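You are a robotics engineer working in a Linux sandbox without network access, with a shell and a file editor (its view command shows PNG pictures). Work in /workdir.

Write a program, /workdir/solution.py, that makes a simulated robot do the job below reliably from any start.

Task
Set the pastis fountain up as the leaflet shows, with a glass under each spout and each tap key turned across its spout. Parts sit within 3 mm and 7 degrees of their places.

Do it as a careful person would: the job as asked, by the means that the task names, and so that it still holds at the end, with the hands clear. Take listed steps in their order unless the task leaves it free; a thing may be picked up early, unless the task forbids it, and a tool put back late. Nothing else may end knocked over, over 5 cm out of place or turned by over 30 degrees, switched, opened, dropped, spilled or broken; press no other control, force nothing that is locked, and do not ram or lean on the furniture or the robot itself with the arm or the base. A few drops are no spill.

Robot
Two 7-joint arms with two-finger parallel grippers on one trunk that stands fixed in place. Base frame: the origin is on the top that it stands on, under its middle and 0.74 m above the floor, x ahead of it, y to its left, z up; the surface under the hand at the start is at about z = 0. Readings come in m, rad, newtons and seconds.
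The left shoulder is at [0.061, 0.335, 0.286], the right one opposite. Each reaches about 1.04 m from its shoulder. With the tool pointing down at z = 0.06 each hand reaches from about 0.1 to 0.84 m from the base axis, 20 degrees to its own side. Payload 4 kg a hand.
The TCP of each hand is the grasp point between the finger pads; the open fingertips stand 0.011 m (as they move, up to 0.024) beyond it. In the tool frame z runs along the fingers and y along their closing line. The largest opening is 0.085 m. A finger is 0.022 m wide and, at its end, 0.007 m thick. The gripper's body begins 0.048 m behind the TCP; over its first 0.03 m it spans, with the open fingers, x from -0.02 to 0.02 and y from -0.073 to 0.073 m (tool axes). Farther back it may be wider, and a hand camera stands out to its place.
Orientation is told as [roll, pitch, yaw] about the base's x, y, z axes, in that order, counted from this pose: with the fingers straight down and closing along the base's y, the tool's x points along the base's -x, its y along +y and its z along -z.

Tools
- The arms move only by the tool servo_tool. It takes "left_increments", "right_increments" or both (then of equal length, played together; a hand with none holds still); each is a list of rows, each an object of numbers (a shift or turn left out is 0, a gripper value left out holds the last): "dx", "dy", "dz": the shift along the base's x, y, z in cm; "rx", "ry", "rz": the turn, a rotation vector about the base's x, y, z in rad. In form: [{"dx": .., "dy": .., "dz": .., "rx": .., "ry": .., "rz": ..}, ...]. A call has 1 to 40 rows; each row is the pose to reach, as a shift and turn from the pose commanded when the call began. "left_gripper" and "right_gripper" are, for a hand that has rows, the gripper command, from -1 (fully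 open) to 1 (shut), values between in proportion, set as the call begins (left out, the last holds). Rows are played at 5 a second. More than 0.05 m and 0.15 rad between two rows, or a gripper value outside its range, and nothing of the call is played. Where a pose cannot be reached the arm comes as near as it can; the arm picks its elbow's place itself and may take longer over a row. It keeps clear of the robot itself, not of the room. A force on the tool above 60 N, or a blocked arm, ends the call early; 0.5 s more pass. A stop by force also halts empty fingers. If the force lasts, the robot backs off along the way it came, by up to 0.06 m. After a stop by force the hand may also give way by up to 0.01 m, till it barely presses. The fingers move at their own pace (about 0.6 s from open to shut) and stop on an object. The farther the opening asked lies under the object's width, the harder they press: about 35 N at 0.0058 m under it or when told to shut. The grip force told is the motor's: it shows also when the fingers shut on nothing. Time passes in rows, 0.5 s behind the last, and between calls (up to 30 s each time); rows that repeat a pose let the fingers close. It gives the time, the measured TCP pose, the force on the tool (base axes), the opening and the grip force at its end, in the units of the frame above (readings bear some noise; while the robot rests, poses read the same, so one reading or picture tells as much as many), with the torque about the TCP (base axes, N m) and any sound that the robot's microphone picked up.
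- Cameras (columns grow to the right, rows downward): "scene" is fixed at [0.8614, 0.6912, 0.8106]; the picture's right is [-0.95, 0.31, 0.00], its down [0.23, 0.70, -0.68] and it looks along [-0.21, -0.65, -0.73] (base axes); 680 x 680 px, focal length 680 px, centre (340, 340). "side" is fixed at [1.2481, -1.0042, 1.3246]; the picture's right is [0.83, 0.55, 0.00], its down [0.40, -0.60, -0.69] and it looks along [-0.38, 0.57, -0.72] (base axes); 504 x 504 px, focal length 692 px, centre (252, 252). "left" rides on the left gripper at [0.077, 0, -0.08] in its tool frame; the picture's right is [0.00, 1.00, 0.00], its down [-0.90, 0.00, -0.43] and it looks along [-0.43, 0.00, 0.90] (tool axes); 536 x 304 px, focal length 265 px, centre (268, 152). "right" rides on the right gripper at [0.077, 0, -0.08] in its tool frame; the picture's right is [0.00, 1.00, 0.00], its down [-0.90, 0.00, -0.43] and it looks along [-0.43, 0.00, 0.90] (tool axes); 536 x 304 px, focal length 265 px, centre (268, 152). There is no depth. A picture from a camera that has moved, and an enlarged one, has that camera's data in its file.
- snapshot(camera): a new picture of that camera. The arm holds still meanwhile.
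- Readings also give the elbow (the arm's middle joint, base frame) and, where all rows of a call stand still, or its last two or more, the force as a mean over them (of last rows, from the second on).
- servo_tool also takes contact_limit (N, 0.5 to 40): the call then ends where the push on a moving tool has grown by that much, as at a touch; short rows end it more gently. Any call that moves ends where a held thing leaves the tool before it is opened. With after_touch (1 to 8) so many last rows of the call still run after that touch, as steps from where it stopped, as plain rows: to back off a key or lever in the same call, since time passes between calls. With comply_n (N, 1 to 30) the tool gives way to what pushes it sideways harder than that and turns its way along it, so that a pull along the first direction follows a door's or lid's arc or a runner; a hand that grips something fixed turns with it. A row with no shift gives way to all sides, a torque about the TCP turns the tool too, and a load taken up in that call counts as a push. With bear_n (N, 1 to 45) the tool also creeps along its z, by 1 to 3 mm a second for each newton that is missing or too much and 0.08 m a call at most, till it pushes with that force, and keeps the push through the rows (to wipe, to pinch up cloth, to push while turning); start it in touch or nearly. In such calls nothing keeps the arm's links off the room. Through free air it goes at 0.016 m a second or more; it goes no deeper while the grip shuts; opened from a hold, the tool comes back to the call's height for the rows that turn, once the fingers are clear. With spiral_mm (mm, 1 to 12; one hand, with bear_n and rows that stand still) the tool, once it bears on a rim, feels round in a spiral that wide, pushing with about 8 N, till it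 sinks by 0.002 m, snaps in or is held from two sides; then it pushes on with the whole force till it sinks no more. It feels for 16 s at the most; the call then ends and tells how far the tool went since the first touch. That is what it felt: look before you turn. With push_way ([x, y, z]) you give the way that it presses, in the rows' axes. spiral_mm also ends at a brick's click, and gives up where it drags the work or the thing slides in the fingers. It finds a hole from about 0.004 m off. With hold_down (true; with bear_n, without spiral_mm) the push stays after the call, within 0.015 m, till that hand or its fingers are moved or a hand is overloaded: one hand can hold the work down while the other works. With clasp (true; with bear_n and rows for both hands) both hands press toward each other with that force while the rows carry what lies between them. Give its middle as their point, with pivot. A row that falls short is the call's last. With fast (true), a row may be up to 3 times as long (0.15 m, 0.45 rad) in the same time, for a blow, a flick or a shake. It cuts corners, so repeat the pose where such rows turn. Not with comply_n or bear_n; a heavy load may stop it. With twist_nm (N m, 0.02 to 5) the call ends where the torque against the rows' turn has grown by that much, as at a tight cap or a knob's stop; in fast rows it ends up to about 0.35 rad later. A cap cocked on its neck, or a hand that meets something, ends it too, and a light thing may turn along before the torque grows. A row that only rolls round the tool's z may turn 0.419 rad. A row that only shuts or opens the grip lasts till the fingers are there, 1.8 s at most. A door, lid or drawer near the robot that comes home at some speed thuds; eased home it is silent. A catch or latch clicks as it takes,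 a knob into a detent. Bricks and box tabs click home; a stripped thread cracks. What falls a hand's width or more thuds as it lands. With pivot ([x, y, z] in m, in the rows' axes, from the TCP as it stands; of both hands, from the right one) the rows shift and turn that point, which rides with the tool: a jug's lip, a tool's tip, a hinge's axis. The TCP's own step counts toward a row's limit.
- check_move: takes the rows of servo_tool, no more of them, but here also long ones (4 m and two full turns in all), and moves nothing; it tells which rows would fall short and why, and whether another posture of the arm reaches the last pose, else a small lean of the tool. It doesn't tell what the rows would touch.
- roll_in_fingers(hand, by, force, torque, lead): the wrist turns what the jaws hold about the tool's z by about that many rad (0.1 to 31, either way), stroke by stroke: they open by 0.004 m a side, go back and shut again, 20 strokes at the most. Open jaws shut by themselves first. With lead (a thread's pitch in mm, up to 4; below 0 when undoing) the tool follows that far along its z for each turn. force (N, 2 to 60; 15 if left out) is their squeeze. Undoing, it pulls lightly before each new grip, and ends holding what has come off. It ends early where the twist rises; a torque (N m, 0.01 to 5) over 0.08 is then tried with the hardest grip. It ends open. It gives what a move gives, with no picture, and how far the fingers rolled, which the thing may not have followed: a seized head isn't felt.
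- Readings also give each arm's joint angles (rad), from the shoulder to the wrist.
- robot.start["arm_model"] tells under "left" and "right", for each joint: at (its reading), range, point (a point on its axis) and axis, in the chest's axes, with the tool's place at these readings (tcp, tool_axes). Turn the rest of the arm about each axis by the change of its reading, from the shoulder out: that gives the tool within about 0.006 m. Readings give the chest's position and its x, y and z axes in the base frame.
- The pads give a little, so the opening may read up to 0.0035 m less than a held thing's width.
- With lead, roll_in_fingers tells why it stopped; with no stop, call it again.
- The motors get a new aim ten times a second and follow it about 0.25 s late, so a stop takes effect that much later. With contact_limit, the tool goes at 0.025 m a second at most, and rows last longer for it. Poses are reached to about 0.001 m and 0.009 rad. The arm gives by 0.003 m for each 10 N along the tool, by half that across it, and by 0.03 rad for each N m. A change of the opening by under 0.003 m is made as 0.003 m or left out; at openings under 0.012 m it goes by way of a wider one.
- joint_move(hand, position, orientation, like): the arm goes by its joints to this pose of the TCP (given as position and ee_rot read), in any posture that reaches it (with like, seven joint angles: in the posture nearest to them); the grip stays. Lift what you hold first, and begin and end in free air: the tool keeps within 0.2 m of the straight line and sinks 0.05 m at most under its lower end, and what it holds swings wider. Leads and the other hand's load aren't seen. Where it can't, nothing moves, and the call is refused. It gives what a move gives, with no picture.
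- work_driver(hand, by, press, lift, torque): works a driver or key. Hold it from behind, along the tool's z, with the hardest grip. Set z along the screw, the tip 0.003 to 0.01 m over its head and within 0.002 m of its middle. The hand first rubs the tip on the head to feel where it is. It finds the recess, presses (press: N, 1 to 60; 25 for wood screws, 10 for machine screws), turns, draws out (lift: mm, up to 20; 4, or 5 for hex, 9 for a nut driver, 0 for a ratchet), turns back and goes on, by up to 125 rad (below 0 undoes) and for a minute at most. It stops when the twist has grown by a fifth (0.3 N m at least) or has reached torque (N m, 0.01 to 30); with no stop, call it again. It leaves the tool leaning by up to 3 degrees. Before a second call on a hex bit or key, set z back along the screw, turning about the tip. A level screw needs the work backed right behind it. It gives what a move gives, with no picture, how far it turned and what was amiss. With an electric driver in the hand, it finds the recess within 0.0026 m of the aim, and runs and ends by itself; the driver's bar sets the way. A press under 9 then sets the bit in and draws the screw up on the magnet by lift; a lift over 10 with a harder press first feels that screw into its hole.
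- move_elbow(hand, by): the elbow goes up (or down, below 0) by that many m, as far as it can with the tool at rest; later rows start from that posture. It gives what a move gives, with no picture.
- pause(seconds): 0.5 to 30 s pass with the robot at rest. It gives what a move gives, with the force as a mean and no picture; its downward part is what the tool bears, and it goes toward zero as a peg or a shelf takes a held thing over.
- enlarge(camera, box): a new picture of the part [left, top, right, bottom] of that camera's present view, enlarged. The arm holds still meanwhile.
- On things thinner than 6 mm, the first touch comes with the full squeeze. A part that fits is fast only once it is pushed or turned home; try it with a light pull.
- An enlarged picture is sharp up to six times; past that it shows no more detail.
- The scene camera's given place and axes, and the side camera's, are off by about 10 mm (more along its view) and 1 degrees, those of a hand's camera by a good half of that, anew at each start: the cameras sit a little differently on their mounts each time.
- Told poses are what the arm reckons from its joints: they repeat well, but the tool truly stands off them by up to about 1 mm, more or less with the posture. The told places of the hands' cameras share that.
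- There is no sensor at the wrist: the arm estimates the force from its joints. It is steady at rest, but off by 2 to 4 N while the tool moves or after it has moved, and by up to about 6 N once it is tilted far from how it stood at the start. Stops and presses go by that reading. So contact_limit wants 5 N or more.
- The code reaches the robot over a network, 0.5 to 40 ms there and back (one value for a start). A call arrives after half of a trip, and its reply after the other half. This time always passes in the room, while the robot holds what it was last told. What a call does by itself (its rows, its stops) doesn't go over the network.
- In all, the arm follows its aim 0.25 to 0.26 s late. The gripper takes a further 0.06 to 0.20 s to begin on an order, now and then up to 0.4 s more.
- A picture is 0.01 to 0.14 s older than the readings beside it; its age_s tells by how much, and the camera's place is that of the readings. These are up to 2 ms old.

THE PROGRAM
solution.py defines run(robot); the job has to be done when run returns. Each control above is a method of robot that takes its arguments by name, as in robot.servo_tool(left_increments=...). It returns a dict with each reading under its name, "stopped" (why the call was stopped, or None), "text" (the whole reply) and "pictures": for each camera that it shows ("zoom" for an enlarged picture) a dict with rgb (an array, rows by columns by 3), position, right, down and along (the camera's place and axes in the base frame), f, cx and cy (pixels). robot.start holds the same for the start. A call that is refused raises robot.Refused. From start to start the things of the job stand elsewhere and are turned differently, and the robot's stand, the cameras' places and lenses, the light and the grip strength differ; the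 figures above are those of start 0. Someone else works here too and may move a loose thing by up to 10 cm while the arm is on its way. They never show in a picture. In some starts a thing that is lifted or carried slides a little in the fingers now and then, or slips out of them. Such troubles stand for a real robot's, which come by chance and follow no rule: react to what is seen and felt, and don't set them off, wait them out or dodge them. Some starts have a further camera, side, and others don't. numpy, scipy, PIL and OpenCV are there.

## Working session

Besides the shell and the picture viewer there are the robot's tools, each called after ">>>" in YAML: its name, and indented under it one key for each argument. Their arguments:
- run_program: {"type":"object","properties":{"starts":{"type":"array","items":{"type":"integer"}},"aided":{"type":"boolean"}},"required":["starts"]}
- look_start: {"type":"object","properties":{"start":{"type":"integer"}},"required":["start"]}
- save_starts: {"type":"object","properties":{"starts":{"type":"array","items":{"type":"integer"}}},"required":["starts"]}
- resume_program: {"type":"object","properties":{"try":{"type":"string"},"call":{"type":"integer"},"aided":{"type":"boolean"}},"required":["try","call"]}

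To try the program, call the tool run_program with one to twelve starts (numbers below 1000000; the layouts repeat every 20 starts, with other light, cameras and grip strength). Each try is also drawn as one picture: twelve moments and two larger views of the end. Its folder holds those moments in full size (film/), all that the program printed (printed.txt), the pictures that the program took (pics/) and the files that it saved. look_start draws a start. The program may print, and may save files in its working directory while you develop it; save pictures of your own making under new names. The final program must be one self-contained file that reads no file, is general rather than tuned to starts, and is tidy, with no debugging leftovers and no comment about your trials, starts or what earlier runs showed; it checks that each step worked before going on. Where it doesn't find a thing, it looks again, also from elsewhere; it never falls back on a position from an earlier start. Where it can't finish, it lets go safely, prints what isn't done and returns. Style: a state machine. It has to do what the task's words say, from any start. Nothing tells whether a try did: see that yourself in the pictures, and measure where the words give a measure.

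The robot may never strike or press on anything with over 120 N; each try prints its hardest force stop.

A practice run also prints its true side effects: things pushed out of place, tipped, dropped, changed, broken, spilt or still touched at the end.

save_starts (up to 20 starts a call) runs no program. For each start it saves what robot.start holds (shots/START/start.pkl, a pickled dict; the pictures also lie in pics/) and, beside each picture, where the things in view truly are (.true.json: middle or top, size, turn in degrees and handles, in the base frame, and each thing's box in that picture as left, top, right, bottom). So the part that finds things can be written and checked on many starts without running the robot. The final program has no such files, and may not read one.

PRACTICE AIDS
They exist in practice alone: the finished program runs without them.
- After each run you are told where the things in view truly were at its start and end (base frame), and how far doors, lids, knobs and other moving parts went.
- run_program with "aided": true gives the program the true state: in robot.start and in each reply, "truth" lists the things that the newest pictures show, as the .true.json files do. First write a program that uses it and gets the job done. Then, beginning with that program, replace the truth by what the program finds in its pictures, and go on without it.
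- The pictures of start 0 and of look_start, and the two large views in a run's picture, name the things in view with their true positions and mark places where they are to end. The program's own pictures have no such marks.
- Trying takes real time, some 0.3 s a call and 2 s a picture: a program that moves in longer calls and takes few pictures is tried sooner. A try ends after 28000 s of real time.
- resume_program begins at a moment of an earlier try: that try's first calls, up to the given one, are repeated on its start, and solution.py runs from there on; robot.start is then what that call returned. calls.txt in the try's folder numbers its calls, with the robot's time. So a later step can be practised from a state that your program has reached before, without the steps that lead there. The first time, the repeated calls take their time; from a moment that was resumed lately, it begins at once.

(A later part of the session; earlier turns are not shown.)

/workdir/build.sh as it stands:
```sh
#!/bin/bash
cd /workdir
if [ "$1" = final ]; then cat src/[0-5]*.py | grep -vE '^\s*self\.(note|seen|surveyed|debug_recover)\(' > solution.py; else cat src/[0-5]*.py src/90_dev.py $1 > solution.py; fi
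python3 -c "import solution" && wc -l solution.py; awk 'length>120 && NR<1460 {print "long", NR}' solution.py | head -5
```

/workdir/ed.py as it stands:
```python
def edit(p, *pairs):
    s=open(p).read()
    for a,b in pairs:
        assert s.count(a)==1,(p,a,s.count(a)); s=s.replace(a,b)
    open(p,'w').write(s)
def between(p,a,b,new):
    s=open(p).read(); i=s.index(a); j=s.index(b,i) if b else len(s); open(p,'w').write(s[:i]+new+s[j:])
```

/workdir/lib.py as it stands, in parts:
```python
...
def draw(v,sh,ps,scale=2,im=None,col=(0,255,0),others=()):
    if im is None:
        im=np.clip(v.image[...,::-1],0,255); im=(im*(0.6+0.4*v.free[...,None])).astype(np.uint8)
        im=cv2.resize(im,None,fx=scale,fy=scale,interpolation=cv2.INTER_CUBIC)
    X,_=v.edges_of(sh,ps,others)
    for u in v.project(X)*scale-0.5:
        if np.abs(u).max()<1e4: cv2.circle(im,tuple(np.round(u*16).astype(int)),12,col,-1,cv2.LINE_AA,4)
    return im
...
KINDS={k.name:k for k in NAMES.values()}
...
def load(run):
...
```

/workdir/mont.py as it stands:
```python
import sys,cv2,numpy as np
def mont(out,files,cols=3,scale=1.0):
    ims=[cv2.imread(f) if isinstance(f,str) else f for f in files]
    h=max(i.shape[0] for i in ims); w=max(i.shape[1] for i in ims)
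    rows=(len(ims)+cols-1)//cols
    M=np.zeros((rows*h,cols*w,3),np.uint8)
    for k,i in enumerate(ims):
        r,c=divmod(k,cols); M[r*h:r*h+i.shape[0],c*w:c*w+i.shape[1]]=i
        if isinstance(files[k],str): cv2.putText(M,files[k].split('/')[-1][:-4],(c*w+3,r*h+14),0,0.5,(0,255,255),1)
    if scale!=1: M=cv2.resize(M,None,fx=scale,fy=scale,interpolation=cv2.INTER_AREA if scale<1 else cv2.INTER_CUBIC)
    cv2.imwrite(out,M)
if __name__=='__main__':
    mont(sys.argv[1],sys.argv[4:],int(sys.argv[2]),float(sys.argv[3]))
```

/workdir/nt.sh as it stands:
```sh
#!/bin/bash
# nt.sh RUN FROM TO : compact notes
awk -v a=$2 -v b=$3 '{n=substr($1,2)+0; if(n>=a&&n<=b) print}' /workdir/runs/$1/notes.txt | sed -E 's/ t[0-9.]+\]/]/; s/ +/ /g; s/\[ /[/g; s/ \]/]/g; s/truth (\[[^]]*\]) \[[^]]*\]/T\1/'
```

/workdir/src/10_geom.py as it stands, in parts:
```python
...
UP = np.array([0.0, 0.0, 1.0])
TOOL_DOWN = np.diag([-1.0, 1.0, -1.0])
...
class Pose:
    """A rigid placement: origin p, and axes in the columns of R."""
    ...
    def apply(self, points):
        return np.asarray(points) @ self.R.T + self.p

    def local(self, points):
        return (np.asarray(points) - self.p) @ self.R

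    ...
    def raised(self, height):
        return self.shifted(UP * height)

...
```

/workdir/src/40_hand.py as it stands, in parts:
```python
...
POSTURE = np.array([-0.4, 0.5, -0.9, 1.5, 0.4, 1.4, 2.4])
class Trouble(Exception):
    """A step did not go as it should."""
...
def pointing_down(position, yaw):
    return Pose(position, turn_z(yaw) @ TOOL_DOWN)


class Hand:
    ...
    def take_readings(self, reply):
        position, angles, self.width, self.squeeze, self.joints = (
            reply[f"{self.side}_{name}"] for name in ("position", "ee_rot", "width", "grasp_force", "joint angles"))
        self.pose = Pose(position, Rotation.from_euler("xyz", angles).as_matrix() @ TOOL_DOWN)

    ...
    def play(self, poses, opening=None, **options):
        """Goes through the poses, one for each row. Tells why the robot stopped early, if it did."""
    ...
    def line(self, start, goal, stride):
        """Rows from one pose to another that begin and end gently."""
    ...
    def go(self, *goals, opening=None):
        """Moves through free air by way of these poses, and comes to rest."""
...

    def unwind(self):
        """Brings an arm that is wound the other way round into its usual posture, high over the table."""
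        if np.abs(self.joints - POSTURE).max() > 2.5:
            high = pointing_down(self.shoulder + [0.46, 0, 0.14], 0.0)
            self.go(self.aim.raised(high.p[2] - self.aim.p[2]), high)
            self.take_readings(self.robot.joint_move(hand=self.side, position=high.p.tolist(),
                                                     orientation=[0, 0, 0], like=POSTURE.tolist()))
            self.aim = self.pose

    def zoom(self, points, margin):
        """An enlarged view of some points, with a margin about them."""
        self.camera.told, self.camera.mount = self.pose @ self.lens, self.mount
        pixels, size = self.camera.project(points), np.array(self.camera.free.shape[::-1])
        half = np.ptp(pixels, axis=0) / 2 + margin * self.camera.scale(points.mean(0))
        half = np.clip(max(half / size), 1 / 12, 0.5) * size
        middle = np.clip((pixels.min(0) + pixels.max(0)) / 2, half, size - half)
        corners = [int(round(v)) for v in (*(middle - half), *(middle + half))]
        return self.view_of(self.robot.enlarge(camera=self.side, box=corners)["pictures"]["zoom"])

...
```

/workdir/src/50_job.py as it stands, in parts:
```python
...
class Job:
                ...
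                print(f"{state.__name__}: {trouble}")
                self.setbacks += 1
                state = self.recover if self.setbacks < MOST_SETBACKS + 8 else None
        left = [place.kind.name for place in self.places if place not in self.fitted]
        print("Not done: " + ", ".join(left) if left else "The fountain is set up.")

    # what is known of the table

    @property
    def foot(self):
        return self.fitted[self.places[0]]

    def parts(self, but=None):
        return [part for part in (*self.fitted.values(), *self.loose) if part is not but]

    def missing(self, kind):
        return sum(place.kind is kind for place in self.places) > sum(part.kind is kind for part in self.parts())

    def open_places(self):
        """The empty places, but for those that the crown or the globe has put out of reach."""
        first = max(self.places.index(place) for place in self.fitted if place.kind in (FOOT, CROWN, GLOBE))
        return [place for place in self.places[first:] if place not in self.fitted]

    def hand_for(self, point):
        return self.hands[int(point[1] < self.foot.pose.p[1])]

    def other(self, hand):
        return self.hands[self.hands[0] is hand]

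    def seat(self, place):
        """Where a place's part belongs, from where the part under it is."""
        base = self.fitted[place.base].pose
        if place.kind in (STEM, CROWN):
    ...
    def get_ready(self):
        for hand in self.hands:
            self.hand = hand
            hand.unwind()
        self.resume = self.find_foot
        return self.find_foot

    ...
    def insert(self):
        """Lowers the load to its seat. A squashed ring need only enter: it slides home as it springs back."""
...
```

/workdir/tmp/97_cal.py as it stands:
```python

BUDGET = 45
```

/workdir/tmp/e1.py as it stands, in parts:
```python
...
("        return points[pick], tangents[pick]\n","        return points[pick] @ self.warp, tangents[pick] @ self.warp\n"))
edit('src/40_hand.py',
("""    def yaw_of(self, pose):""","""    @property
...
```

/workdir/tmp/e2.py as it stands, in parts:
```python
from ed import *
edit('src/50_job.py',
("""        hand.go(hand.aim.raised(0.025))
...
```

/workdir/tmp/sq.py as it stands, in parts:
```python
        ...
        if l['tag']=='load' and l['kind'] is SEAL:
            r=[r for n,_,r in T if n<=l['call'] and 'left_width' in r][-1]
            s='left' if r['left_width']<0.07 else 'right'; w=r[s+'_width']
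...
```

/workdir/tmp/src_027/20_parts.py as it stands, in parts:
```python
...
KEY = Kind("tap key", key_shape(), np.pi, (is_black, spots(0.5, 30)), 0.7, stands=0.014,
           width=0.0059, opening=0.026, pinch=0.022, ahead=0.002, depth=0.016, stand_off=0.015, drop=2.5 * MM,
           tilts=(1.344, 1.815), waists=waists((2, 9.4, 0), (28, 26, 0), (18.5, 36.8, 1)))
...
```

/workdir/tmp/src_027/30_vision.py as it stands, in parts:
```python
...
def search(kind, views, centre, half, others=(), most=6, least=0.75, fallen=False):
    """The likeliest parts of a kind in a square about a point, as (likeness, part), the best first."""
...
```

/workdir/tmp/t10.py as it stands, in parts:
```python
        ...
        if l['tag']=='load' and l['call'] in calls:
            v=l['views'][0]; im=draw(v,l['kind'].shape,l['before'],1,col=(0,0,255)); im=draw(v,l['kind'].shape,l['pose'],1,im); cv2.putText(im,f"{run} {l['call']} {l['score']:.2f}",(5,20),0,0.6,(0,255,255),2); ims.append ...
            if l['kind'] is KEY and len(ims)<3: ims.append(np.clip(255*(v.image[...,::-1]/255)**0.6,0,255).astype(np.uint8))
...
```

```bash
cd /workdir && python3 - <<'E'
import pickle,numpy as np,glob
np.set_printoptions(precision=2,suppress=True,linewidth=200)
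P=np.array([-0.4, 0.5, -0.9, 1.5, 0.4, 1.4, 2.4]); devs=[]; pos={'left':[],'right':[]}
for f in sorted(glob.glob('shots/*/start.pkl'),key=lambda f:int(f.split('/')[1])):
    s=pickle.load(open(f,'rb'))
    for h in pos:
        j=np.array(s[h+'_joint angles']); d=np.abs(j-P).max(); devs.append(d); pos[h].append([*s[h+'_position'],*s[h+'_ee_rot'],*s['chest position']])
        if d>0.95: print(f.split('/')[1],h,round(d,2),j,np.array(s[h+'_position']),np.array(s[h+'_elbow']))
print(len(devs),np.sort(devs)[::-1][:24])
for h in pos: print(h,np.min(pos[h],0),np.max(pos[h],0))
E
```

```text
10 right 5.02 [ 0.53  0.55  1.    1.54 -0.47  1.31 -2.62] [ 0.52 -0.37  0.25] [ 0.26 -0.22  0.64]
17 right 5.08 [ 0.78  0.41  1.17  1.68 -0.4   1.32 -2.68] [ 0.47 -0.34  0.28] [ 0.19 -0.21  0.67]
53 right 2.5 [ 2.1  -0.56  1.29  1.79  0.54  1.53  2.26] [ 0.37 -0.27  0.33] [ 0.18 -0.51  0.65]
63 right 5.02 [ 0.64  0.52  1.11  1.56 -0.47  1.35 -2.62] [ 0.51 -0.36  0.27] [ 0.24 -0.21  0.65]
66 right 5.05 [ 0.55  0.55  1.    1.5  -0.47  1.34 -2.65] [ 0.53 -0.36  0.26] [ 0.26 -0.22  0.64]
98 right 2.43 [ 2.03 -0.53  1.25  1.76  0.5   1.56  2.31] [ 0.37 -0.28  0.34] [ 0.16 -0.51  0.65]
120 [5.08 5.05 5.02 5.02 2.5  2.43 0.92 0.89 0.78 0.77 0.75 0.73 0.73 0.72 0.71 0.7  0.7  0.69 0.68 0.68 0.68 0.67 0.66 0.66]
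left [ 0.36  0.08  0.24 -0.   -0.   -0.   -0.   -0.    0.29] [0.54 0.18 0.35 0.   0.   0.   0.   0.   0.29]
right [ 0.37 -0.37  0.24 -0.   -0.   -0.01 -0.   -0.    0.29] [ 0.55 -0.21  0.34  0.    0.    0.    0.    0.    0.29]
```

```bash
cd /workdir && cat > tmp/e3.py <<'E'
from ed import *
between('src/40_hand.py','    def unwind(self):','    def zoom(',
'''    @property
    def wound(self):
        """Whether the arm, with the tool down and ahead, has its shoulder or wrist the other way round."""
        return np.abs(self.joints - POSTURE).max() > 1.4

    def unwind(self, ahead):
        """Brings the arm into its usual posture, high over the table and that far ahead of the shoulder."""
        high = pointing_down(self.shoulder + [ahead, 0, 0.14], 0.0)
        self.go(self.aim.raised(high.p[2] - self.aim.p[2]))
        self.play(self.line(self.aim, high, 0.04))
        self.take_readings(self.robot.joint_move(hand=self.side, position=high.p.tolist(),
                                                 orientation=[0, 0, 0], like=POSTURE.tolist()))
        self.aim = self.pose
        if self.wound:
            raise Trouble(f"the {self.side} arm is still wound the other way round")

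''')
edit('src/50_job.py',
("""            self.hand = hand
            hand.unwind()
""","""            self.hand = hand
            if hand.wound and self.setbacks < 3:
                hand.unwind((0.46, 0.56, 0.38)[self.setbacks])
"""))
E
PYTHONPATH=. python3 tmp/e3.py; echo 'BUDGET = 30' > tmp/97_cal.py; ./build.sh tmp/97_cal.py; python3 - <<'E'
import glob,cv2,numpy as np
fs=sorted(glob.glob('/workdir/runs/029_start52/pics/*_zoom.png')); print(len(fs))
ims=[]
for f in fs[48:104]:
    im=cv2.resize(cv2.imread(f),(200,114)); cv2.putText(im,f.split('/')[-1][:3],(2,14),0,0.5,(0,255,0),1); ims.append(im)
cv2.imwrite('/workdir/tmp/m.png',np.vstack([np.hstack(ims[i:i+8]) for i in range(0,56,8)]))
E
```

```text
1622 solution.py
174
```

>>> run_program:
  starts: [53,98,63]
  aided: true

```text
start 53: the program ran to its end; ended at 98 s after 31 calls; force stops 0; side effects: none; picture: runs/033_start53/film.png
truly, at the start (base frame, m): fountain foot middle [0.575, 0.057, 0.021], turned 83.0 degrees; fountain stem middle [0.698, -0.15, 0.063], turned 87.0 degrees; pastis glass middle [0.49, 0.422, 0.049], turned 90.0 degrees; pastis glass middle [0.689, -0.328, 0.049], turned 87.0 degrees; pastis glass middle [0.693, -0.238, 0.049], turned 87.0 degrees; pastis glass middle [0.58, 0.422, 0.049], turned 90.0 degrees; tap crown middle [0.553, -0.181, 0.035], turned 87.0 degrees; tap key middle [0.7, 0.427, 0.033], turned 90.0 degrees; tap key middle [0.606, -0.319, 0.033], turned 87.0 degrees; tap key middle [0.546, -0.316, 0.033], turned 87.0 degrees; tap key middle [0.67, 0.367, 0.033], turned 90.0 degrees; red seal middle [0.477, -0.302, 0.025], turned 87.0 degrees; glass globe middle [0.515, 0.287, 0.067], turned 90.0 degrees; ice strainer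 middle [0.627, 0.252, 0.033], turned 90.0 degrees; fountain lid middle [0.705, 0.296, 0.03], turned 90.0 degrees; fountain leaflet middle [0.312, -0.135, 0.133], turned 85.0 degrees
truly, at the end (base frame, m): fountain foot middle [0.575, 0.057, 0.021], turned 83.0 degrees; fountain stem middle [0.698, -0.15, 0.063], turned 87.0 degrees; pastis glass middle [0.49, 0.422, 0.049], turned 90.0 degrees; pastis glass middle [0.689, -0.328, 0.049], turned 87.0 degrees; pastis glass middle [0.693, -0.238, 0.049], turned 87.0 degrees; pastis glass middle [0.58, 0.422, 0.049], turned 90.0 degrees; tap crown middle [0.553, -0.181, 0.035], turned 87.0 degrees; tap key middle [0.7, 0.427, 0.033], turned 90.0 degrees; tap key middle [0.606, -0.319, 0.033], turned 87.0 degrees; tap key middle [0.546, -0.316, 0.033], turned 87.0 degrees; tap key middle [0.67, 0.367, 0.033], turned 90.0 degrees; red seal middle [0.477, -0.302, 0.025], turned 87.0 degrees; glass globe middle [0.515, 0.287, 0.067], turned 90.0 degrees; ice strainer middle [0.627, 0.252, 0.033], turned 90.0 degrees; fountain lid middle [0.705, 0.296, 0.03], turned 90.0 degrees; dark fountain parts board middle [0.595, 0.332, 0.015], turned 90.0 degrees
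                        ~~~~~~~~~~~~^^^^^^
  File "solution.py", line 1196, in examine
    view, others = self.hand.look(part), self.parts(but=part)
                   ~~~~~~~~~~~~~~^^^^^^
  File "solution.py", line 985, in look
    return self.zoom(part.corners, 10 * MM)
           ~~~~~~~~~^^^^^^^^^^^^^^^^^^^^^^^
  File "solution.py", line 982, in zoom
    return self.view_of(self.robot.enlarge(camera=self.side, box=corners)["pictures"]["zoom"])
                        ~~~~~~~~~~~~~~~~~~^^^^^^^^^^^^^^^^^^^^^^^^^^^^^^^
  File "solution.py", line 1584, in call
    if s.n > BUDGET: raise SystemError('call budget')
                     ^^^^^^^^^^^^^^^^^^^^^^^^^^^^^^^^
SystemError: call budget

start 98: the program ran to its end; ended at 99 s after 31 calls; force stops 0; side effects: none; picture: runs/033_start98/film.png
truly, at the start (base frame, m): fountain foot middle [0.584, 0.036, 0.021], turned 92.0 degrees; fountain stem middle [0.687, -0.15, 0.063], turned 91.0 degrees; pastis glass middle [0.491, 0.404, 0.049], turned 87.0 degrees; pastis glass middle [0.689, -0.328, 0.049], turned 91.0 degrees; pastis glass middle [0.688, -0.238, 0.049], turned 91.0 degrees; pastis glass middle [0.581, 0.4, 0.049], turned 87.0 degrees; tap crown middle [0.545, -0.19, 0.035], turned 91.0 degrees; tap key middle [0.701, 0.399, 0.033], turned 87.0 degrees; tap key middle [0.606, -0.324, 0.033], turned 91.0 degrees; tap key middle [0.546, -0.325, 0.033], turned 91.0 degrees; tap key middle [0.668, 0.341, 0.033], turned 87.0 degrees; red seal middle [0.476, -0.315, 0.025], turned 91.0 degrees; glass globe middle [0.509, 0.268, 0.067], turned 87.0 degrees; ice strainer middle [0.62, 0.228, 0.033], turned 87.0 degrees; fountain lid middle [0.7, 0.268, 0.03], turned 87.0 degrees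; fountain leaflet middle [0.296, -0.118, 0.133], turned 81.0 degrees
truly, at the end (base frame, m): fountain foot middle [0.584, 0.036, 0.021], turned 92.0 degrees; fountain stem middle [0.687, -0.15, 0.063], turned 91.0 degrees; pastis glass middle [0.491, 0.404, 0.049], turned 87.0 degrees; pastis glass middle [0.689, -0.328, 0.049], turned 91.0 degrees; pastis glass middle [0.688, -0.238, 0.049], turned 91.0 degrees; pastis glass middle [0.581, 0.4, 0.049], turned 87.0 degrees; tap crown middle [0.545, -0.19, 0.035], turned 91.0 degrees; tap key middle [0.701, 0.399, 0.033], turned 87.0 degrees; tap key middle [0.606, -0.324, 0.033], turned 91.0 degrees; tap key middle [0.546, -0.325, 0.033], turned 91.0 degrees; tap key middle [0.668, 0.341, 0.033], turned 87.0 degrees; red seal middle [0.476, -0.315, 0.025], turned 91.0 degrees; glass globe middle [0.509, 0.268, 0.067], turned 87.0 degrees; ice strainer middle [0.62, 0.228, 0.033], turned 87.0 degrees; fountain lid middle [0.7, 0.268, 0.03], turned 87.0 degrees; dark fountain parts board middle [0.591, 0.309, 0.015], turned 87.0 degrees
                        ~~~~~~~~~~~~^^^^^^
  File "solution.py", line 1196, in examine
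    view, others = self.hand.look(part), self.parts(but=part)
                   ~~~~~~~~~~~~~~^^^^^^
  File "solution.py", line 985, in look
    return self.zoom(part.corners, 10 * MM)
           ~~~~~~~~~^^^^^^^^^^^^^^^^^^^^^^^
  File "solution.py", line 982, in zoom
    return self.view_of(self.robot.enlarge(camera=self.side, box=corners)["pictures"]["zoom"])
                        ~~~~~~~~~~~~~~~~~~^^^^^^^^^^^^^^^^^^^^^^^^^^^^^^^
  File "solution.py", line 1584, in call
    if s.n > BUDGET: raise SystemError('call budget')
                     ^^^^^^^^^^^^^^^^^^^^^^^^^^^^^^^^
SystemError: call budget

start 63: the program ran to its end; ended at 104 s after 31 calls; force stops 0; side effects: none; picture: runs/033_start63/film.png
truly, at the start (base frame, m): fountain foot middle [0.577, 0.043, 0.021], turned 86.0 degrees; fountain stem middle [0.69, -0.145, 0.063], turned 90.0 degrees; pastis glass middle [0.444, 0.436, 0.049], turned 90.0 degrees; pastis glass middle [0.69, -0.323, 0.049], turned 90.0 degrees; pastis glass middle [0.69, -0.233, 0.049], turned 90.0 degrees; pastis glass middle [0.534, 0.436, 0.049], turned 90.0 degrees; tap crown middle [0.547, -0.183, 0.035], turned 90.0 degrees; tap key middle [0.654, 0.44, 0.033], turned 90.0 degrees; tap key middle [0.607, -0.318, 0.033], turned 90.0 degrees; tap key middle [0.547, -0.318, 0.033], turned 90.0 degrees; tap key middle [0.624, 0.381, 0.033], turned 90.0 degrees; red seal middle [0.477, -0.308, 0.025], turned 90.0 degrees; glass globe middle [0.469, 0.301, 0.067], turned 90.0 degrees; ice strainer middle [0.58, 0.266, 0.033], turned 90.0 degrees; fountain lid middle [0.659, 0.309, 0.03], turned 90.0 degrees; pale fountain parts board middle [0.587, -0.233, 0.015], turned 90.0 degrees
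truly, at the end (base frame, m): fountain foot middle [0.577, 0.043, 0.021], turned 86.0 degrees; fountain stem middle [0.69, -0.145, 0.063], turned 90.0 degrees; pastis glass middle [0.444, 0.436, 0.049], turned 90.0 degrees; pastis glass middle [0.69, -0.323, 0.049], turned 90.0 degrees; pastis glass middle [0.69, -0.233, 0.049], turned 90.0 degrees; pastis glass middle [0.534, 0.436, 0.049], turned 90.0 degrees; tap crown middle [0.547, -0.183, 0.035], turned 90.0 degrees; tap key middle [0.654, 0.44, 0.033], turned 90.0 degrees; tap key middle [0.607, -0.318, 0.033], turned 90.0 degrees; tap key middle [0.547, -0.318, 0.033], turned 90.0 degrees; tap key middle [0.624, 0.381, 0.033], turned 90.0 degrees; red seal middle [0.477, -0.308, 0.025], turned 90.0 degrees; glass globe middle [0.469, 0.301, 0.067], turned 90.0 degrees; ice strainer middle [0.58, 0.266, 0.033], turned 90.0 degrees; fountain lid middle [0.659, 0.309, 0.03], turned 90.0 degrees; dark fountain parts board middle [0.549, 0.346, 0.015], turned 90.0 degrees
                        ~~~~~~~~~~~~^^^^^^
  File "solution.py", line 1196, in examine
    view, others = self.hand.look(part), self.parts(but=part)
                   ~~~~~~~~~~~~~~^^^^^^
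  File "solution.py", line 985, in look
    return self.zoom(part.corners, 10 * MM)
           ~~~~~~~~~^^^^^^^^^^^^^^^^^^^^^^^
  File "solution.py", line 982, in zoom
    return self.view_of(self.robot.enlarge(camera=self.side, box=corners)["pictures"]["zoom"])
                        ~~~~~~~~~~~~~~~~~~^^^^^^^^^^^^^^^^^^^^^^^^^^^^^^^
  File "solution.py", line 1584, in call
    if s.n > BUDGET: raise SystemError('call budget')
                     ^^^^^^^^^^^^^^^^^^^^^^^^^^^^^^^^
SystemError: call budget
```

View /workdir/tmp/m.png

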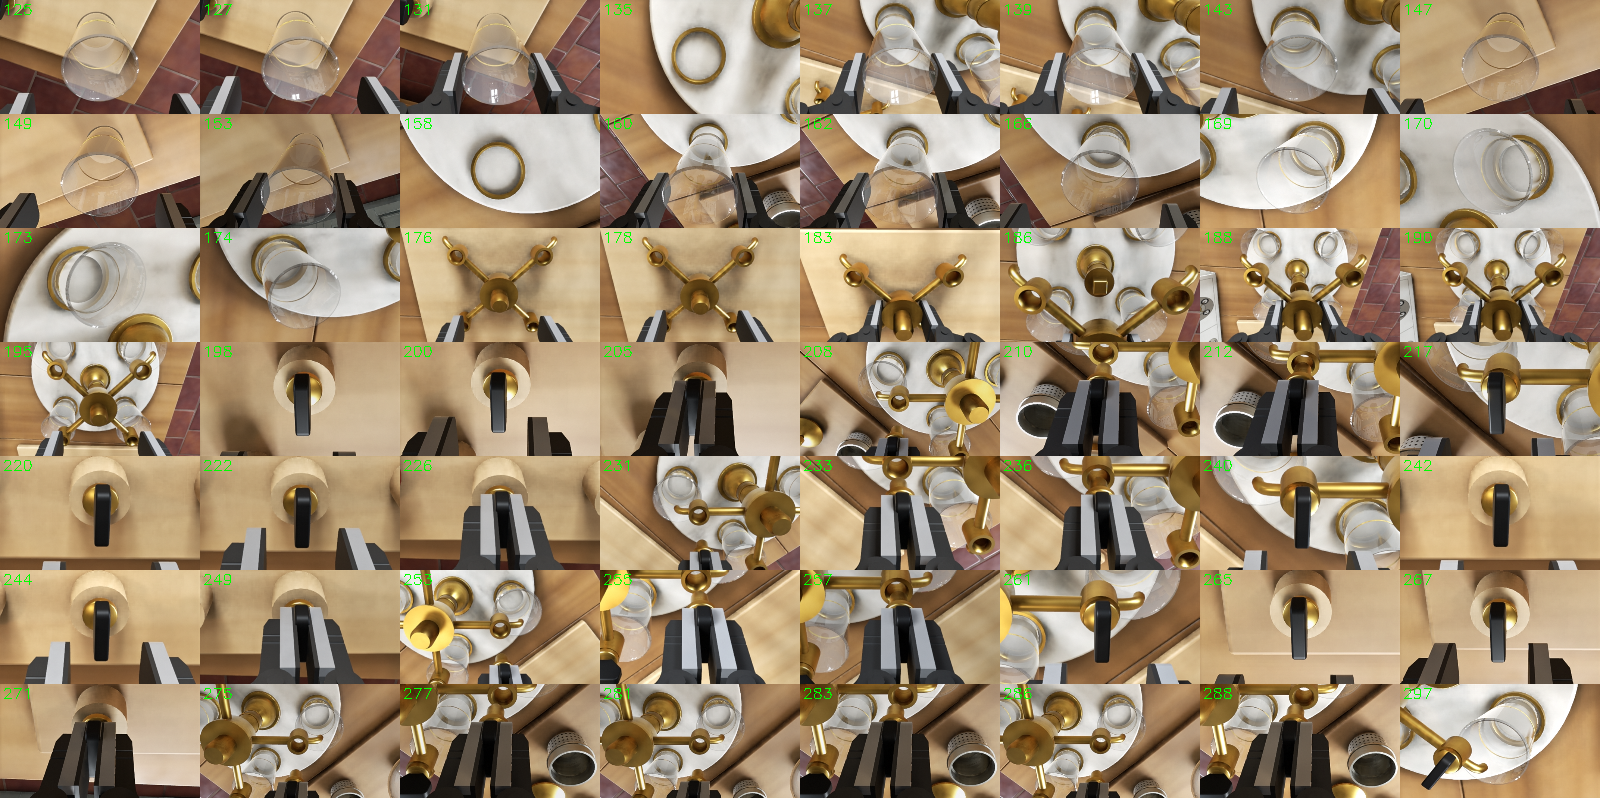

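```bash
cd /workdir && python3 - <<'E'
import glob,cv2,numpy as np
fs=sorted(glob.glob('/workdir/runs/029_start52/pics/*_zoom.png')); ns=[f.split('/')[-1][:3] for f in fs]; print(ns[100:125])
i=ns.index('297'); pick=['210','271','277','288']
import json
ims=[]
for n in ns[i:i+16]:
    im=cv2.resize(cv2.imread(f'runs/029_start52/pics/{n}_zoom.png'),(200,114)); cv2.putText(im,n,(2,14),0,0.5,(0,255,0),1); ims.append(im)
big=[]
for n in pick:
    im=cv2.imread(f'runs/029_start52/pics/{n}_zoom.png')[0:220,168:368]; im=cv2.resize(im,None,fx=2,fy=2,interpolation=cv2.INTER_CUBIC); cv2.putText(im,n,(2,14),0,0.5,(0,255,0),1); big.append(im)
cv2.imwrite('/workdir/tmp/m.png',np.vstack([np.hstack(big),np.hstack(ims[:8]),np.hstack(ims[8:16])]))
E
```

```text
['283', '286', '288', '297', '298', '299', '300', '303', '304', '305', '306', '307', '310', '312', '316', '321', '323', '325', '329', '332', '334', '338', '343', '345', '347']
```

View /workdir/tmp/m.png

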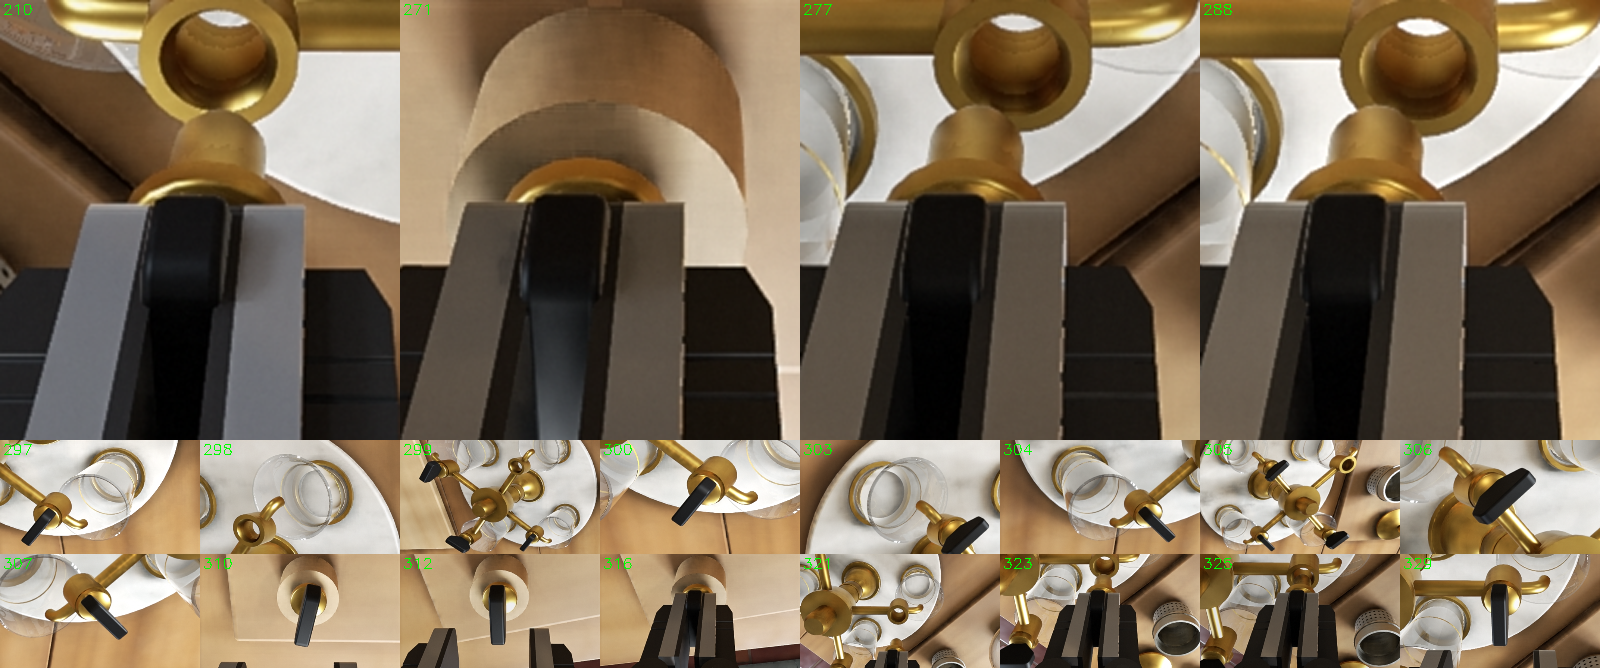

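```bash
cd /workdir && cat runs/0[12]*/notes.txt | grep -E '\] load ' | python3 -c "
import sys,re,collections,numpy as np
d=collections.defaultdict(list)
for l in sys.stdin:
    m=re.search(r'load ([a-z ]+) (-?[0-9.]+) \[\s*([-0-9.]+)\s+([-0-9.]+)\s+([-0-9.]+)',l)
    if m: d[m[1]+(' up' if float(m[5])>(0.1 if m[1]=='tap key' else 0.023) else '')].append(float(m[2]))
for k,v in sorted(d.items()): print(k,len(v),np.percentile(v,[0,2,10,50,90]).round(2))
"; ./build.sh
```

```text
crown 32 [0.91 0.97 1.02 1.06 1.11]
crown up 114 [0.63 0.88 1.02 1.08 1.13]
glass 177 [0.76 0.86 0.96 1.06 1.14]
glass up 222 [0.69 0.79 0.93 1.05 1.14]
globe 32 [0.78 0.81 0.88 0.94 1.  ]
globe up 68 [0.8  0.81 0.86 0.92 0.99]
lid 15 [1.02 1.02 1.03 1.06 1.12]
lid up 50 [0.94 0.97 0.99 1.02 1.13]
seal 61 [0.47 0.5  0.55 0.93 1.02]
seal up 150 [0.39 0.44 0.62 0.82 0.98]
stem 34 [1.04 1.05 1.08 1.14 1.19]
stem up 110 [1.05 1.09 1.12 1.17 1.21]
strainer 17 [0.99 1.   1.04 1.08 1.1 ]
strainer up 51 [1.   1.01 1.04 1.06 1.1 ]
tap key 123 [0.3  0.36 0.44 0.73 1.11]
tap key up 293 [0.17 0.22 0.6  0.91 1.05]
1621 solution.py
```

>>> run_program:
  starts: [52,53]
  aided: true

```text
start 52: the program ran to its end; ended at 640 s after 413 calls; force stops 0; side effects: none; picture: runs/034_start52/film.png
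truly, at the start (base frame, m): fountain foot middle [0.608, 0.056, 0.021], turned 93.0 degrees; fountain stem middle [0.69, -0.147, 0.063], turned 92.0 degrees; pastis glass middle [0.459, 0.413, 0.049], turned 93.0 degrees; pastis glass middle [0.696, -0.325, 0.049], turned 92.0 degrees; pastis glass middle [0.693, -0.235, 0.049], turned 92.0 degrees; pastis glass middle [0.549, 0.417, 0.049], turned 93.0 degrees; tap crown middle [0.548, -0.19, 0.035], turned 92.0 degrees; tap key middle [0.668, 0.427, 0.033], turned 93.0 degrees; tap key middle [0.613, -0.323, 0.033], turned 92.0 degrees; tap key middle [0.553, -0.325, 0.033], turned 92.0 degrees; tap key middle [0.641, 0.366, 0.033], turned 93.0 degrees; red seal middle [0.483, -0.318, 0.025], turned 92.0 degrees; glass globe middle [0.49, 0.279, 0.067], turned 93.0 degrees; ice strainer middle [0.603, 0.249, 0.033], turned 93.0 degrees; fountain lid middle [0.679, 0.297, 0.03], turned 93.0 degrees; fountain leaflet middle [0.283, -0.157, 0.133], turned 80.0 degrees
truly, at the end (base frame, m): fountain foot middle [0.608, 0.056, 0.021], turned 93.0 degrees; fountain stem middle [0.608, 0.056, 0.071], turned 93.0 degrees; pastis glass middle [0.662, 0.115, 0.053], turned 92.0 degrees; pastis glass middle [0.555, -0.004, 0.053], turned 95.0 degrees; pastis glass middle [0.668, 0.003, 0.053], turned 93.0 degrees; pastis glass middle [0.55, 0.109, 0.053], turned 115.0 degrees; tap crown middle [0.608, 0.056, 0.131], turned 94.0 degrees; tap key middle [0.563, 0.095, 0.135], turned 47.0 degrees; tap key middle [0.653, 0.016, 0.135], turned 49.0 degrees; tap key middle [0.568, 0.01, 0.135], turned 138.0 degrees; tap key middle [0.648, 0.101, 0.135], turned 139.0 degrees; red seal middle [0.607, 0.055, 0.136],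 turned 92.0 degrees; glass globe middle [0.608, 0.056, 0.193], turned 92.0 degrees; ice strainer middle [0.609, 0.056, 0.241], turned 93.0 degrees; fountain lid middle [0.608, 0.056, 0.271], turned 93.0 degrees; dark fountain parts board middle [0.568, 0.328, 0.015], turned 92.0 degrees
approach: the glass is not where it was
   at call 107
line_up: the tap key is not seen in the fingers
   at call 196
line_up: the tap key is not seen in the fingers
   at call 201
line_up: the tap key is not seen in the fingers
   at call 206
   |209| stopped in row 8 (left hand): the force on the tool changed by as much as was asked; the commanded pose now lies on the row's line, as far along as the tool got
The fountain is set up.

start 53: the program ran to its end; ended at 559 s after 375 calls; force stops 0; side effects: none; picture: runs/034_start53/film.png
truly, at the start (base frame, m): fountain foot middle [0.575, 0.057, 0.021], turned 83.0 degrees; fountain stem middle [0.698, -0.15, 0.063], turned 87.0 degrees; pastis glass middle [0.49, 0.422, 0.049], turned 90.0 degrees; pastis glass middle [0.689, -0.328, 0.049], turned 87.0 degrees; pastis glass middle [0.693, -0.238, 0.049], turned 87.0 degrees; pastis glass middle [0.58, 0.422, 0.049], turned 90.0 degrees; tap crown middle [0.553, -0.181, 0.035], turned 87.0 degrees; tap key middle [0.7, 0.427, 0.033], turned 90.0 degrees; tap key middle [0.606, -0.319, 0.033], turned 87.0 degrees; tap key middle [0.546, -0.316, 0.033], turned 87.0 degrees; tap key middle [0.67, 0.367, 0.033], turned 90.0 degrees; red seal middle [0.477, -0.302, 0.025], turned 87.0 degrees; glass globe middle [0.515, 0.287, 0.067], turned 90.0 degrees; ice strainer middle [0.627, 0.252, 0.033], turned 90.0 degrees; fountain lid middle [0.705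, 0.296, 0.03], turned 90.0 degrees; fountain leaflet middle [0.312, -0.135, 0.133], turned 85.0 degrees
truly, at the end (base frame, m): fountain foot middle [0.575, 0.057, 0.021], turned 83.0 degrees; fountain stem middle [0.575, 0.056, 0.071], turned 82.0 degrees; pastis glass middle [0.526, 0.12, 0.053], turned 113.0 degrees; pastis glass middle [0.512, 0.008, 0.053], turned 87.0 degrees; pastis glass middle [0.624, -0.006, 0.053], turned 87.0 degrees; pastis glass middle [0.638, 0.106, 0.053], turned 90.0 degrees; tap crown middle [0.575, 0.057, 0.131], turned 83.0 degrees; tap key middle [0.538, 0.105, 0.135], turned 38.0 degrees; tap key middle [0.612, 0.009, 0.135], turned 39.0 degrees; tap key middle [0.527, 0.02, 0.135], turned 128.0 degrees; tap key middle [0.622, 0.094, 0.135], turned 127.0 degrees; red seal middle [0.575, 0.057, 0.136], turned 87.0 degrees; glass globe middle [0.575, 0.056, 0.193], turned 90.0 degrees; ice strainer middle [0.575, 0.057, 0.241], turned 90.0 degrees; fountain lid middle [0.575, 0.057, 0.271], turned 90.0 degrees; dark fountain parts board middle [0.595, 0.332, 0.015], turned 90.0 degrees
line_up: the lid slid in the fingers
   at call 348
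The fountain is set up.
```

```bash
cd /workdir && ./nt.sh 034_start52 180 310 | grep -E 'load|insert' | cut -c1-175; cat > tmp/k1.py <<'E'
import sys; sys.path.insert(0,'.')
from lib import *
L=[l for l in load('034_start52') if l['tag']=='load' and l['kind'] is KEY]
ims=[]
for l in L[:8]:
    im=draw(l['views'][0],KEY.shape,l['pose'],scale=2)[0:440,336:736]; cv2.putText(im,f"{l['call']} {l['score']:.2f}",(2,14),0,0.5,(0,255,0),1); ims.append(im)
cv2.imwrite('tmp/m.png',np.vstack([np.hstack(ims[:4]),np.hstack(ims[4:8])]))
E
python3 tmp/k1.py; grep -hE '\] load tap key 0\.[0-4]' runs/0[12]*/notes.txt | grep -E ' 0\.1[0-9]* *\]' | sed -E 's/ +/ /g' | cut -c1-150 | wc -l; grep -lE '\] load tap key 0\.[0-2]' runs/0[123]*/notes.txt
```

```text
[191] load tap key 0.38 [0.6403 0.365 0.014] 93.0 t0.3 moved [-1.82 -0.35 -0.01] [-0. -0.2 0.] T[0.642, 0.366, 0.033] 93.0 1 err [-1.8 -0.9 -0.5]
[196] load tap key 0.11 [0.6477 0.0989 0.1471] 137.2 t0.6 moved [-2. -1.05 0.02] [-0.1 -0.7 -0.2] T[0.651, 0.103, 0.166] 138.0 1 err [-3.5 -4.1 -0.5]
[201] load tap key 0.19 [0.6484 0.0988 0.1465] 137.2 t0.9 moved [-1.82 -1. 0.] [0.2 -0.7 -0.3] T[0.651, 0.103, 0.165] 138.0 0 err [-2.9 -4.3 -0.]
[206] load tap key 0.06 [0.6486 0.0986 0.1467] 137.3 t0.9 moved [-1.93 -1.04 -0.] [0.2 -0.5 -0.2] T[0.651, 0.103, 0.165] 138.0 0 err [-2.7 -4.5 0.2]
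[229] load tap key 0.58 [0.6441 0.366 0.0139] 91.2 t0.3 moved [1.93 0.34 0.] [0. 0.4 0.1] T[0.642, 0.366, 0.033] 91.0 1 err [2.2 0. -0.6]
[234] load tap key 0.71 [0.6488 0.099 0.1467] 137.6 t0.5 moved [-0.4 -0.55 -0.02] [0.2 0.5 0.] T[0.648, 0.099, 0.166] 138.0 1 err [0.9 -0.1 -0.8]
[236] load tap key 0.37 [0.6495 0.0996 0.1344] 137.6 t1.4 moved [-0.4 0.03 -0.02] [0.6 0.7 -0.] T[0.649, 0.1, 0.153] 138.0 1 err [0.9 -0.7 -0.2]
[237] insert [0.6975 -0.2248 1.9279]
[249] load tap key 0.54 [0.5521 -0.3252 0.0137] 91.9 t0.1 moved [-0.71 0.44 0.] [0. -0. -0.] T[0.553, -0.325, 0.033] 92.0 0 err [-0.9 -0.2 -0.9]
[255] load tap key 0.88 [0.5675 0.0105 0.1475] 137.7 t0.4 moved [0.11 0.09 0.] [0.1 -0.1 -0.1] T[0.568, 0.011, 0.166] 138.0 0 err [-0.5 -0.6 -0.]
[257] load tap key 0.76 [0.5671 0.0103 0.1335] 137.6 t0.3 moved [0.05 0.04 -0.] [0.1 -0.2 -0.1] T[0.568, 0.011, 0.152] 138.0 0 err [-1. -0.6 -0.1]
[258] insert [0.3211 -0.2329 2.514]
[269] load tap key 0.47 [0.612 -0.323 0.0142] 91.6 t0.6 moved [-0.52 0.11 0.01] [0.4 -0.1 -0.] T[0.613, -0.323, 0.034] 92.0 0 err [-1.1 -0.2 -1.4]
[275] load tap key 0.89 [0.6522 0.0147 0.1463] 48.2 t0.1 moved [-0.18 -0.22 -0.35] [-0.1 0.1 -0.] T[0.653, 0.015, 0.166] 48.0 0 err [-0.8 -0.3 -1.2]
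[277] load tap key 0.9 [0.652 0.0152 0.1333] 48.2 t0.2 moved [-0.24 -0.15 -0.35] [-0.1 0.1 0.] T[0.653, 0.016, 0.153] 48.0 0 err [-0.9 -0.8 -1.2]
[278] insert [0.3901 0.068 2.5275]
[290] load tap key 0.44 [0.6703 0.4273 0.014] 93.3 t0.6 moved [0.38 0.75 0.] [-0.2 0.3 0.1] T[0.67, 0.427, 0.034] 93.0 1 err [0.4 0.4 -1.5]
[296] load tap key 0.76 [0.5651 0.0948 0.1466] 48.1 t0.4 moved [0.85 -0.85 -0.11] [0.2 0.4 0.1] T[0.563, 0.094, 0.167] 48.0 1 err [2.2 0.8 -1.9]
[298] load tap key 0.81 [0.5646 0.0956 0.1337] 48.1 t0.3 moved [0.04 -0.08 -0.12] [0.2 0.2 0.1] T[0.563, 0.095, 0.154] 48.0 1 err [1.7 0.6 -1.9]
[299] insert [-0.1823 0.1515 2.358]
22
runs/011_start21/notes.txt
runs/034_start52/notes.txt
```

View /workdir/tmp/m.png

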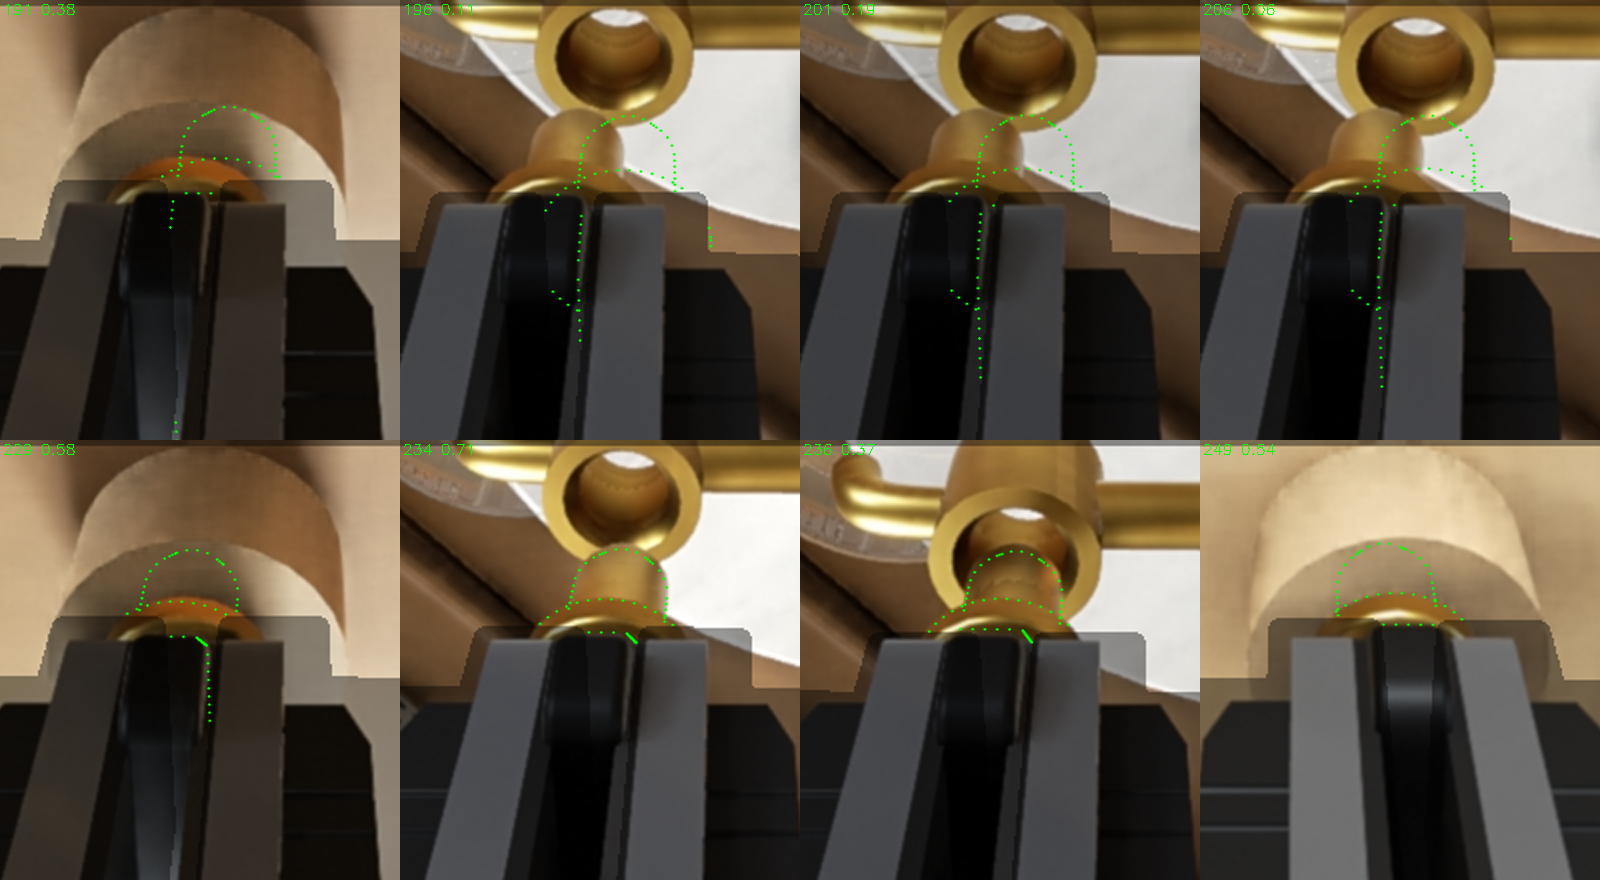

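```bash
cd /workdir && cat > tmp/k2.py <<'E'
import sys; sys.path.insert(0,'.')
from lib import *
import collections
for d in sorted(glob.glob('runs/01[0-7]*/log.pkl')+glob.glob('runs/034*/log.pkl'))[-16:]:
    L=pickle.load(open(d,'rb')); T={n:r for n,_,r in pickle.load(open(d.replace('log','trace'),'rb')) if 'left_width' in r}
    out=collections.defaultdict(lambda: collections.defaultdict(list))
    for l in L:
        if l['tag']=='load':
            r=T[max(n for n in T if n<=l['call'])]; cam=np.array(l['views'][0]['picture']['position'])
            s=min(('left','right'),key=lambda s:np.linalg.norm(cam-r[s+'_position']))
            tool=Pose(r[s+'_position'],Rotation.from_euler('xyz',r[s+'_ee_rot']).as_matrix()@TOOL_DOWN); k=KINDS[l['kind']]
            p=Pose(*l['pose']); y=tool.local(p.apply(UP*(k.pinch+0.004)))[1]*1000
            out[s][l['kind'][-4:]+('^' if p.p[2]>0.1 or k is not KEY else '')].append(y)
    for s in out: print(d[5:-8],s[0],' '.join(f"{k}:{np.median(v):.1f}±{np.std(v):.1f}" for k,v in out[s].items() if k[:4] in ('stem','lass','rown',' key','lobe',' lid','lid^')))
E
python3 tmp/k2.py
```

```text
012_start25 r stem^:0.2±0.1 lass^:0.3±0.1 rown^:0.1±0.1  key:0.6±0.2  key^:0.5±0.2
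012_start25 l lass^:1.2±0.1  key:1.0±0.0  key^:1.4±0.7 lobe^:1.4±0.2 lid^:1.4±0.1
012_start26 r stem^:0.1±0.1 lass^:0.2±0.2 rown^:0.1±0.2  key:0.9±0.2  key^:0.4±0.2
012_start26 l lass^:0.9±0.2  key:1.1±0.2  key^:0.5±0.7 lobe^:1.2±0.1 lid^:0.7±0.4
012_start27 r stem^:0.1±0.0
012_start29 r stem^:-0.9±0.1 lass^:-0.8±0.2 rown^:-0.5±0.2  key:-1.0±0.0  key^:-0.6±0.3
012_start29 l lass^:-0.7±0.1  key:-0.4±0.5  key^:-0.6±0.3 lobe^:-0.7±0.0 lid^:-1.0±0.4
013_start30 r stem^:-0.4±0.2 lass^:0.1±0.2 rown^:-0.1±0.2  key:0.2±0.0  key^:-0.2±0.1
013_start30 l lass^:1.0±0.1  key:1.3±0.7  key^:1.2±0.1
013_start31 r stem^:0.4±0.0 lass^:0.3±0.2 rown^:0.2±0.0  key:0.3±0.3  key^:0.3±0.3
013_start31 l lass^:0.5±0.2  key:-0.7±0.4  key^:-0.1±1.2
014_start32 r stem^:0.5±0.2 lass^:0.4±0.0
014_start33 r stem^:-0.0±0.0 lass^:-0.3±0.1 rown^:-0.1±0.1  key:-0.2±0.1  key^:0.2±0.2
014_start33 l stem^:-0.8±0.4 lass^:-0.4±0.2  key:-1.0±0.2  key^:-1.1±0.4 lobe^:-0.5±0.2
014_start34 r stem^:-0.5±0.0
016_start35 r stem^:0.3±0.0 lass^:0.2±0.1 rown^:0.1±0.1  key:0.4±0.0  key^:-0.1±0.2
016_start35 l stem^:1.1±0.3 lass^:0.7±0.3  key:1.4±0.7  key^:0.5±0.0 lobe^:1.1±0.2 lid^:1.3±0.1
016_start36 r stem^:-0.2±0.1 lass^:-0.2±0.2 rown^:-0.2±0.1  key:-0.6±0.1  key^:0.3±0.2
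016_start36 l lass^:-1.4±0.0  key:-1.6±0.1  key^:-0.9±0.1
034_start52 r stem^:-0.5±0.1 lass^:-0.5±0.2 rown^:-0.4±0.1  key:-0.4±0.1  key^:-0.4±0.3
034_start52 l lass^:-0.9±0.2  key:-0.3±1.6  key^:-0.9±2.7 lobe^:-1.2±0.1 lid^:-1.4±0.3
034_start53 r stem^:-0.4±0.1 lass^:-0.2±0.1 rown^:-0.4±0.2  key:-0.6±0.2  key^:-0.3±0.2
034_start53 l lass^:-0.8±0.2  key:-0.4±0.2  key^:-0.4±0.9 lobe^:-0.7±0.2 lid^:-1.0±0.1
```

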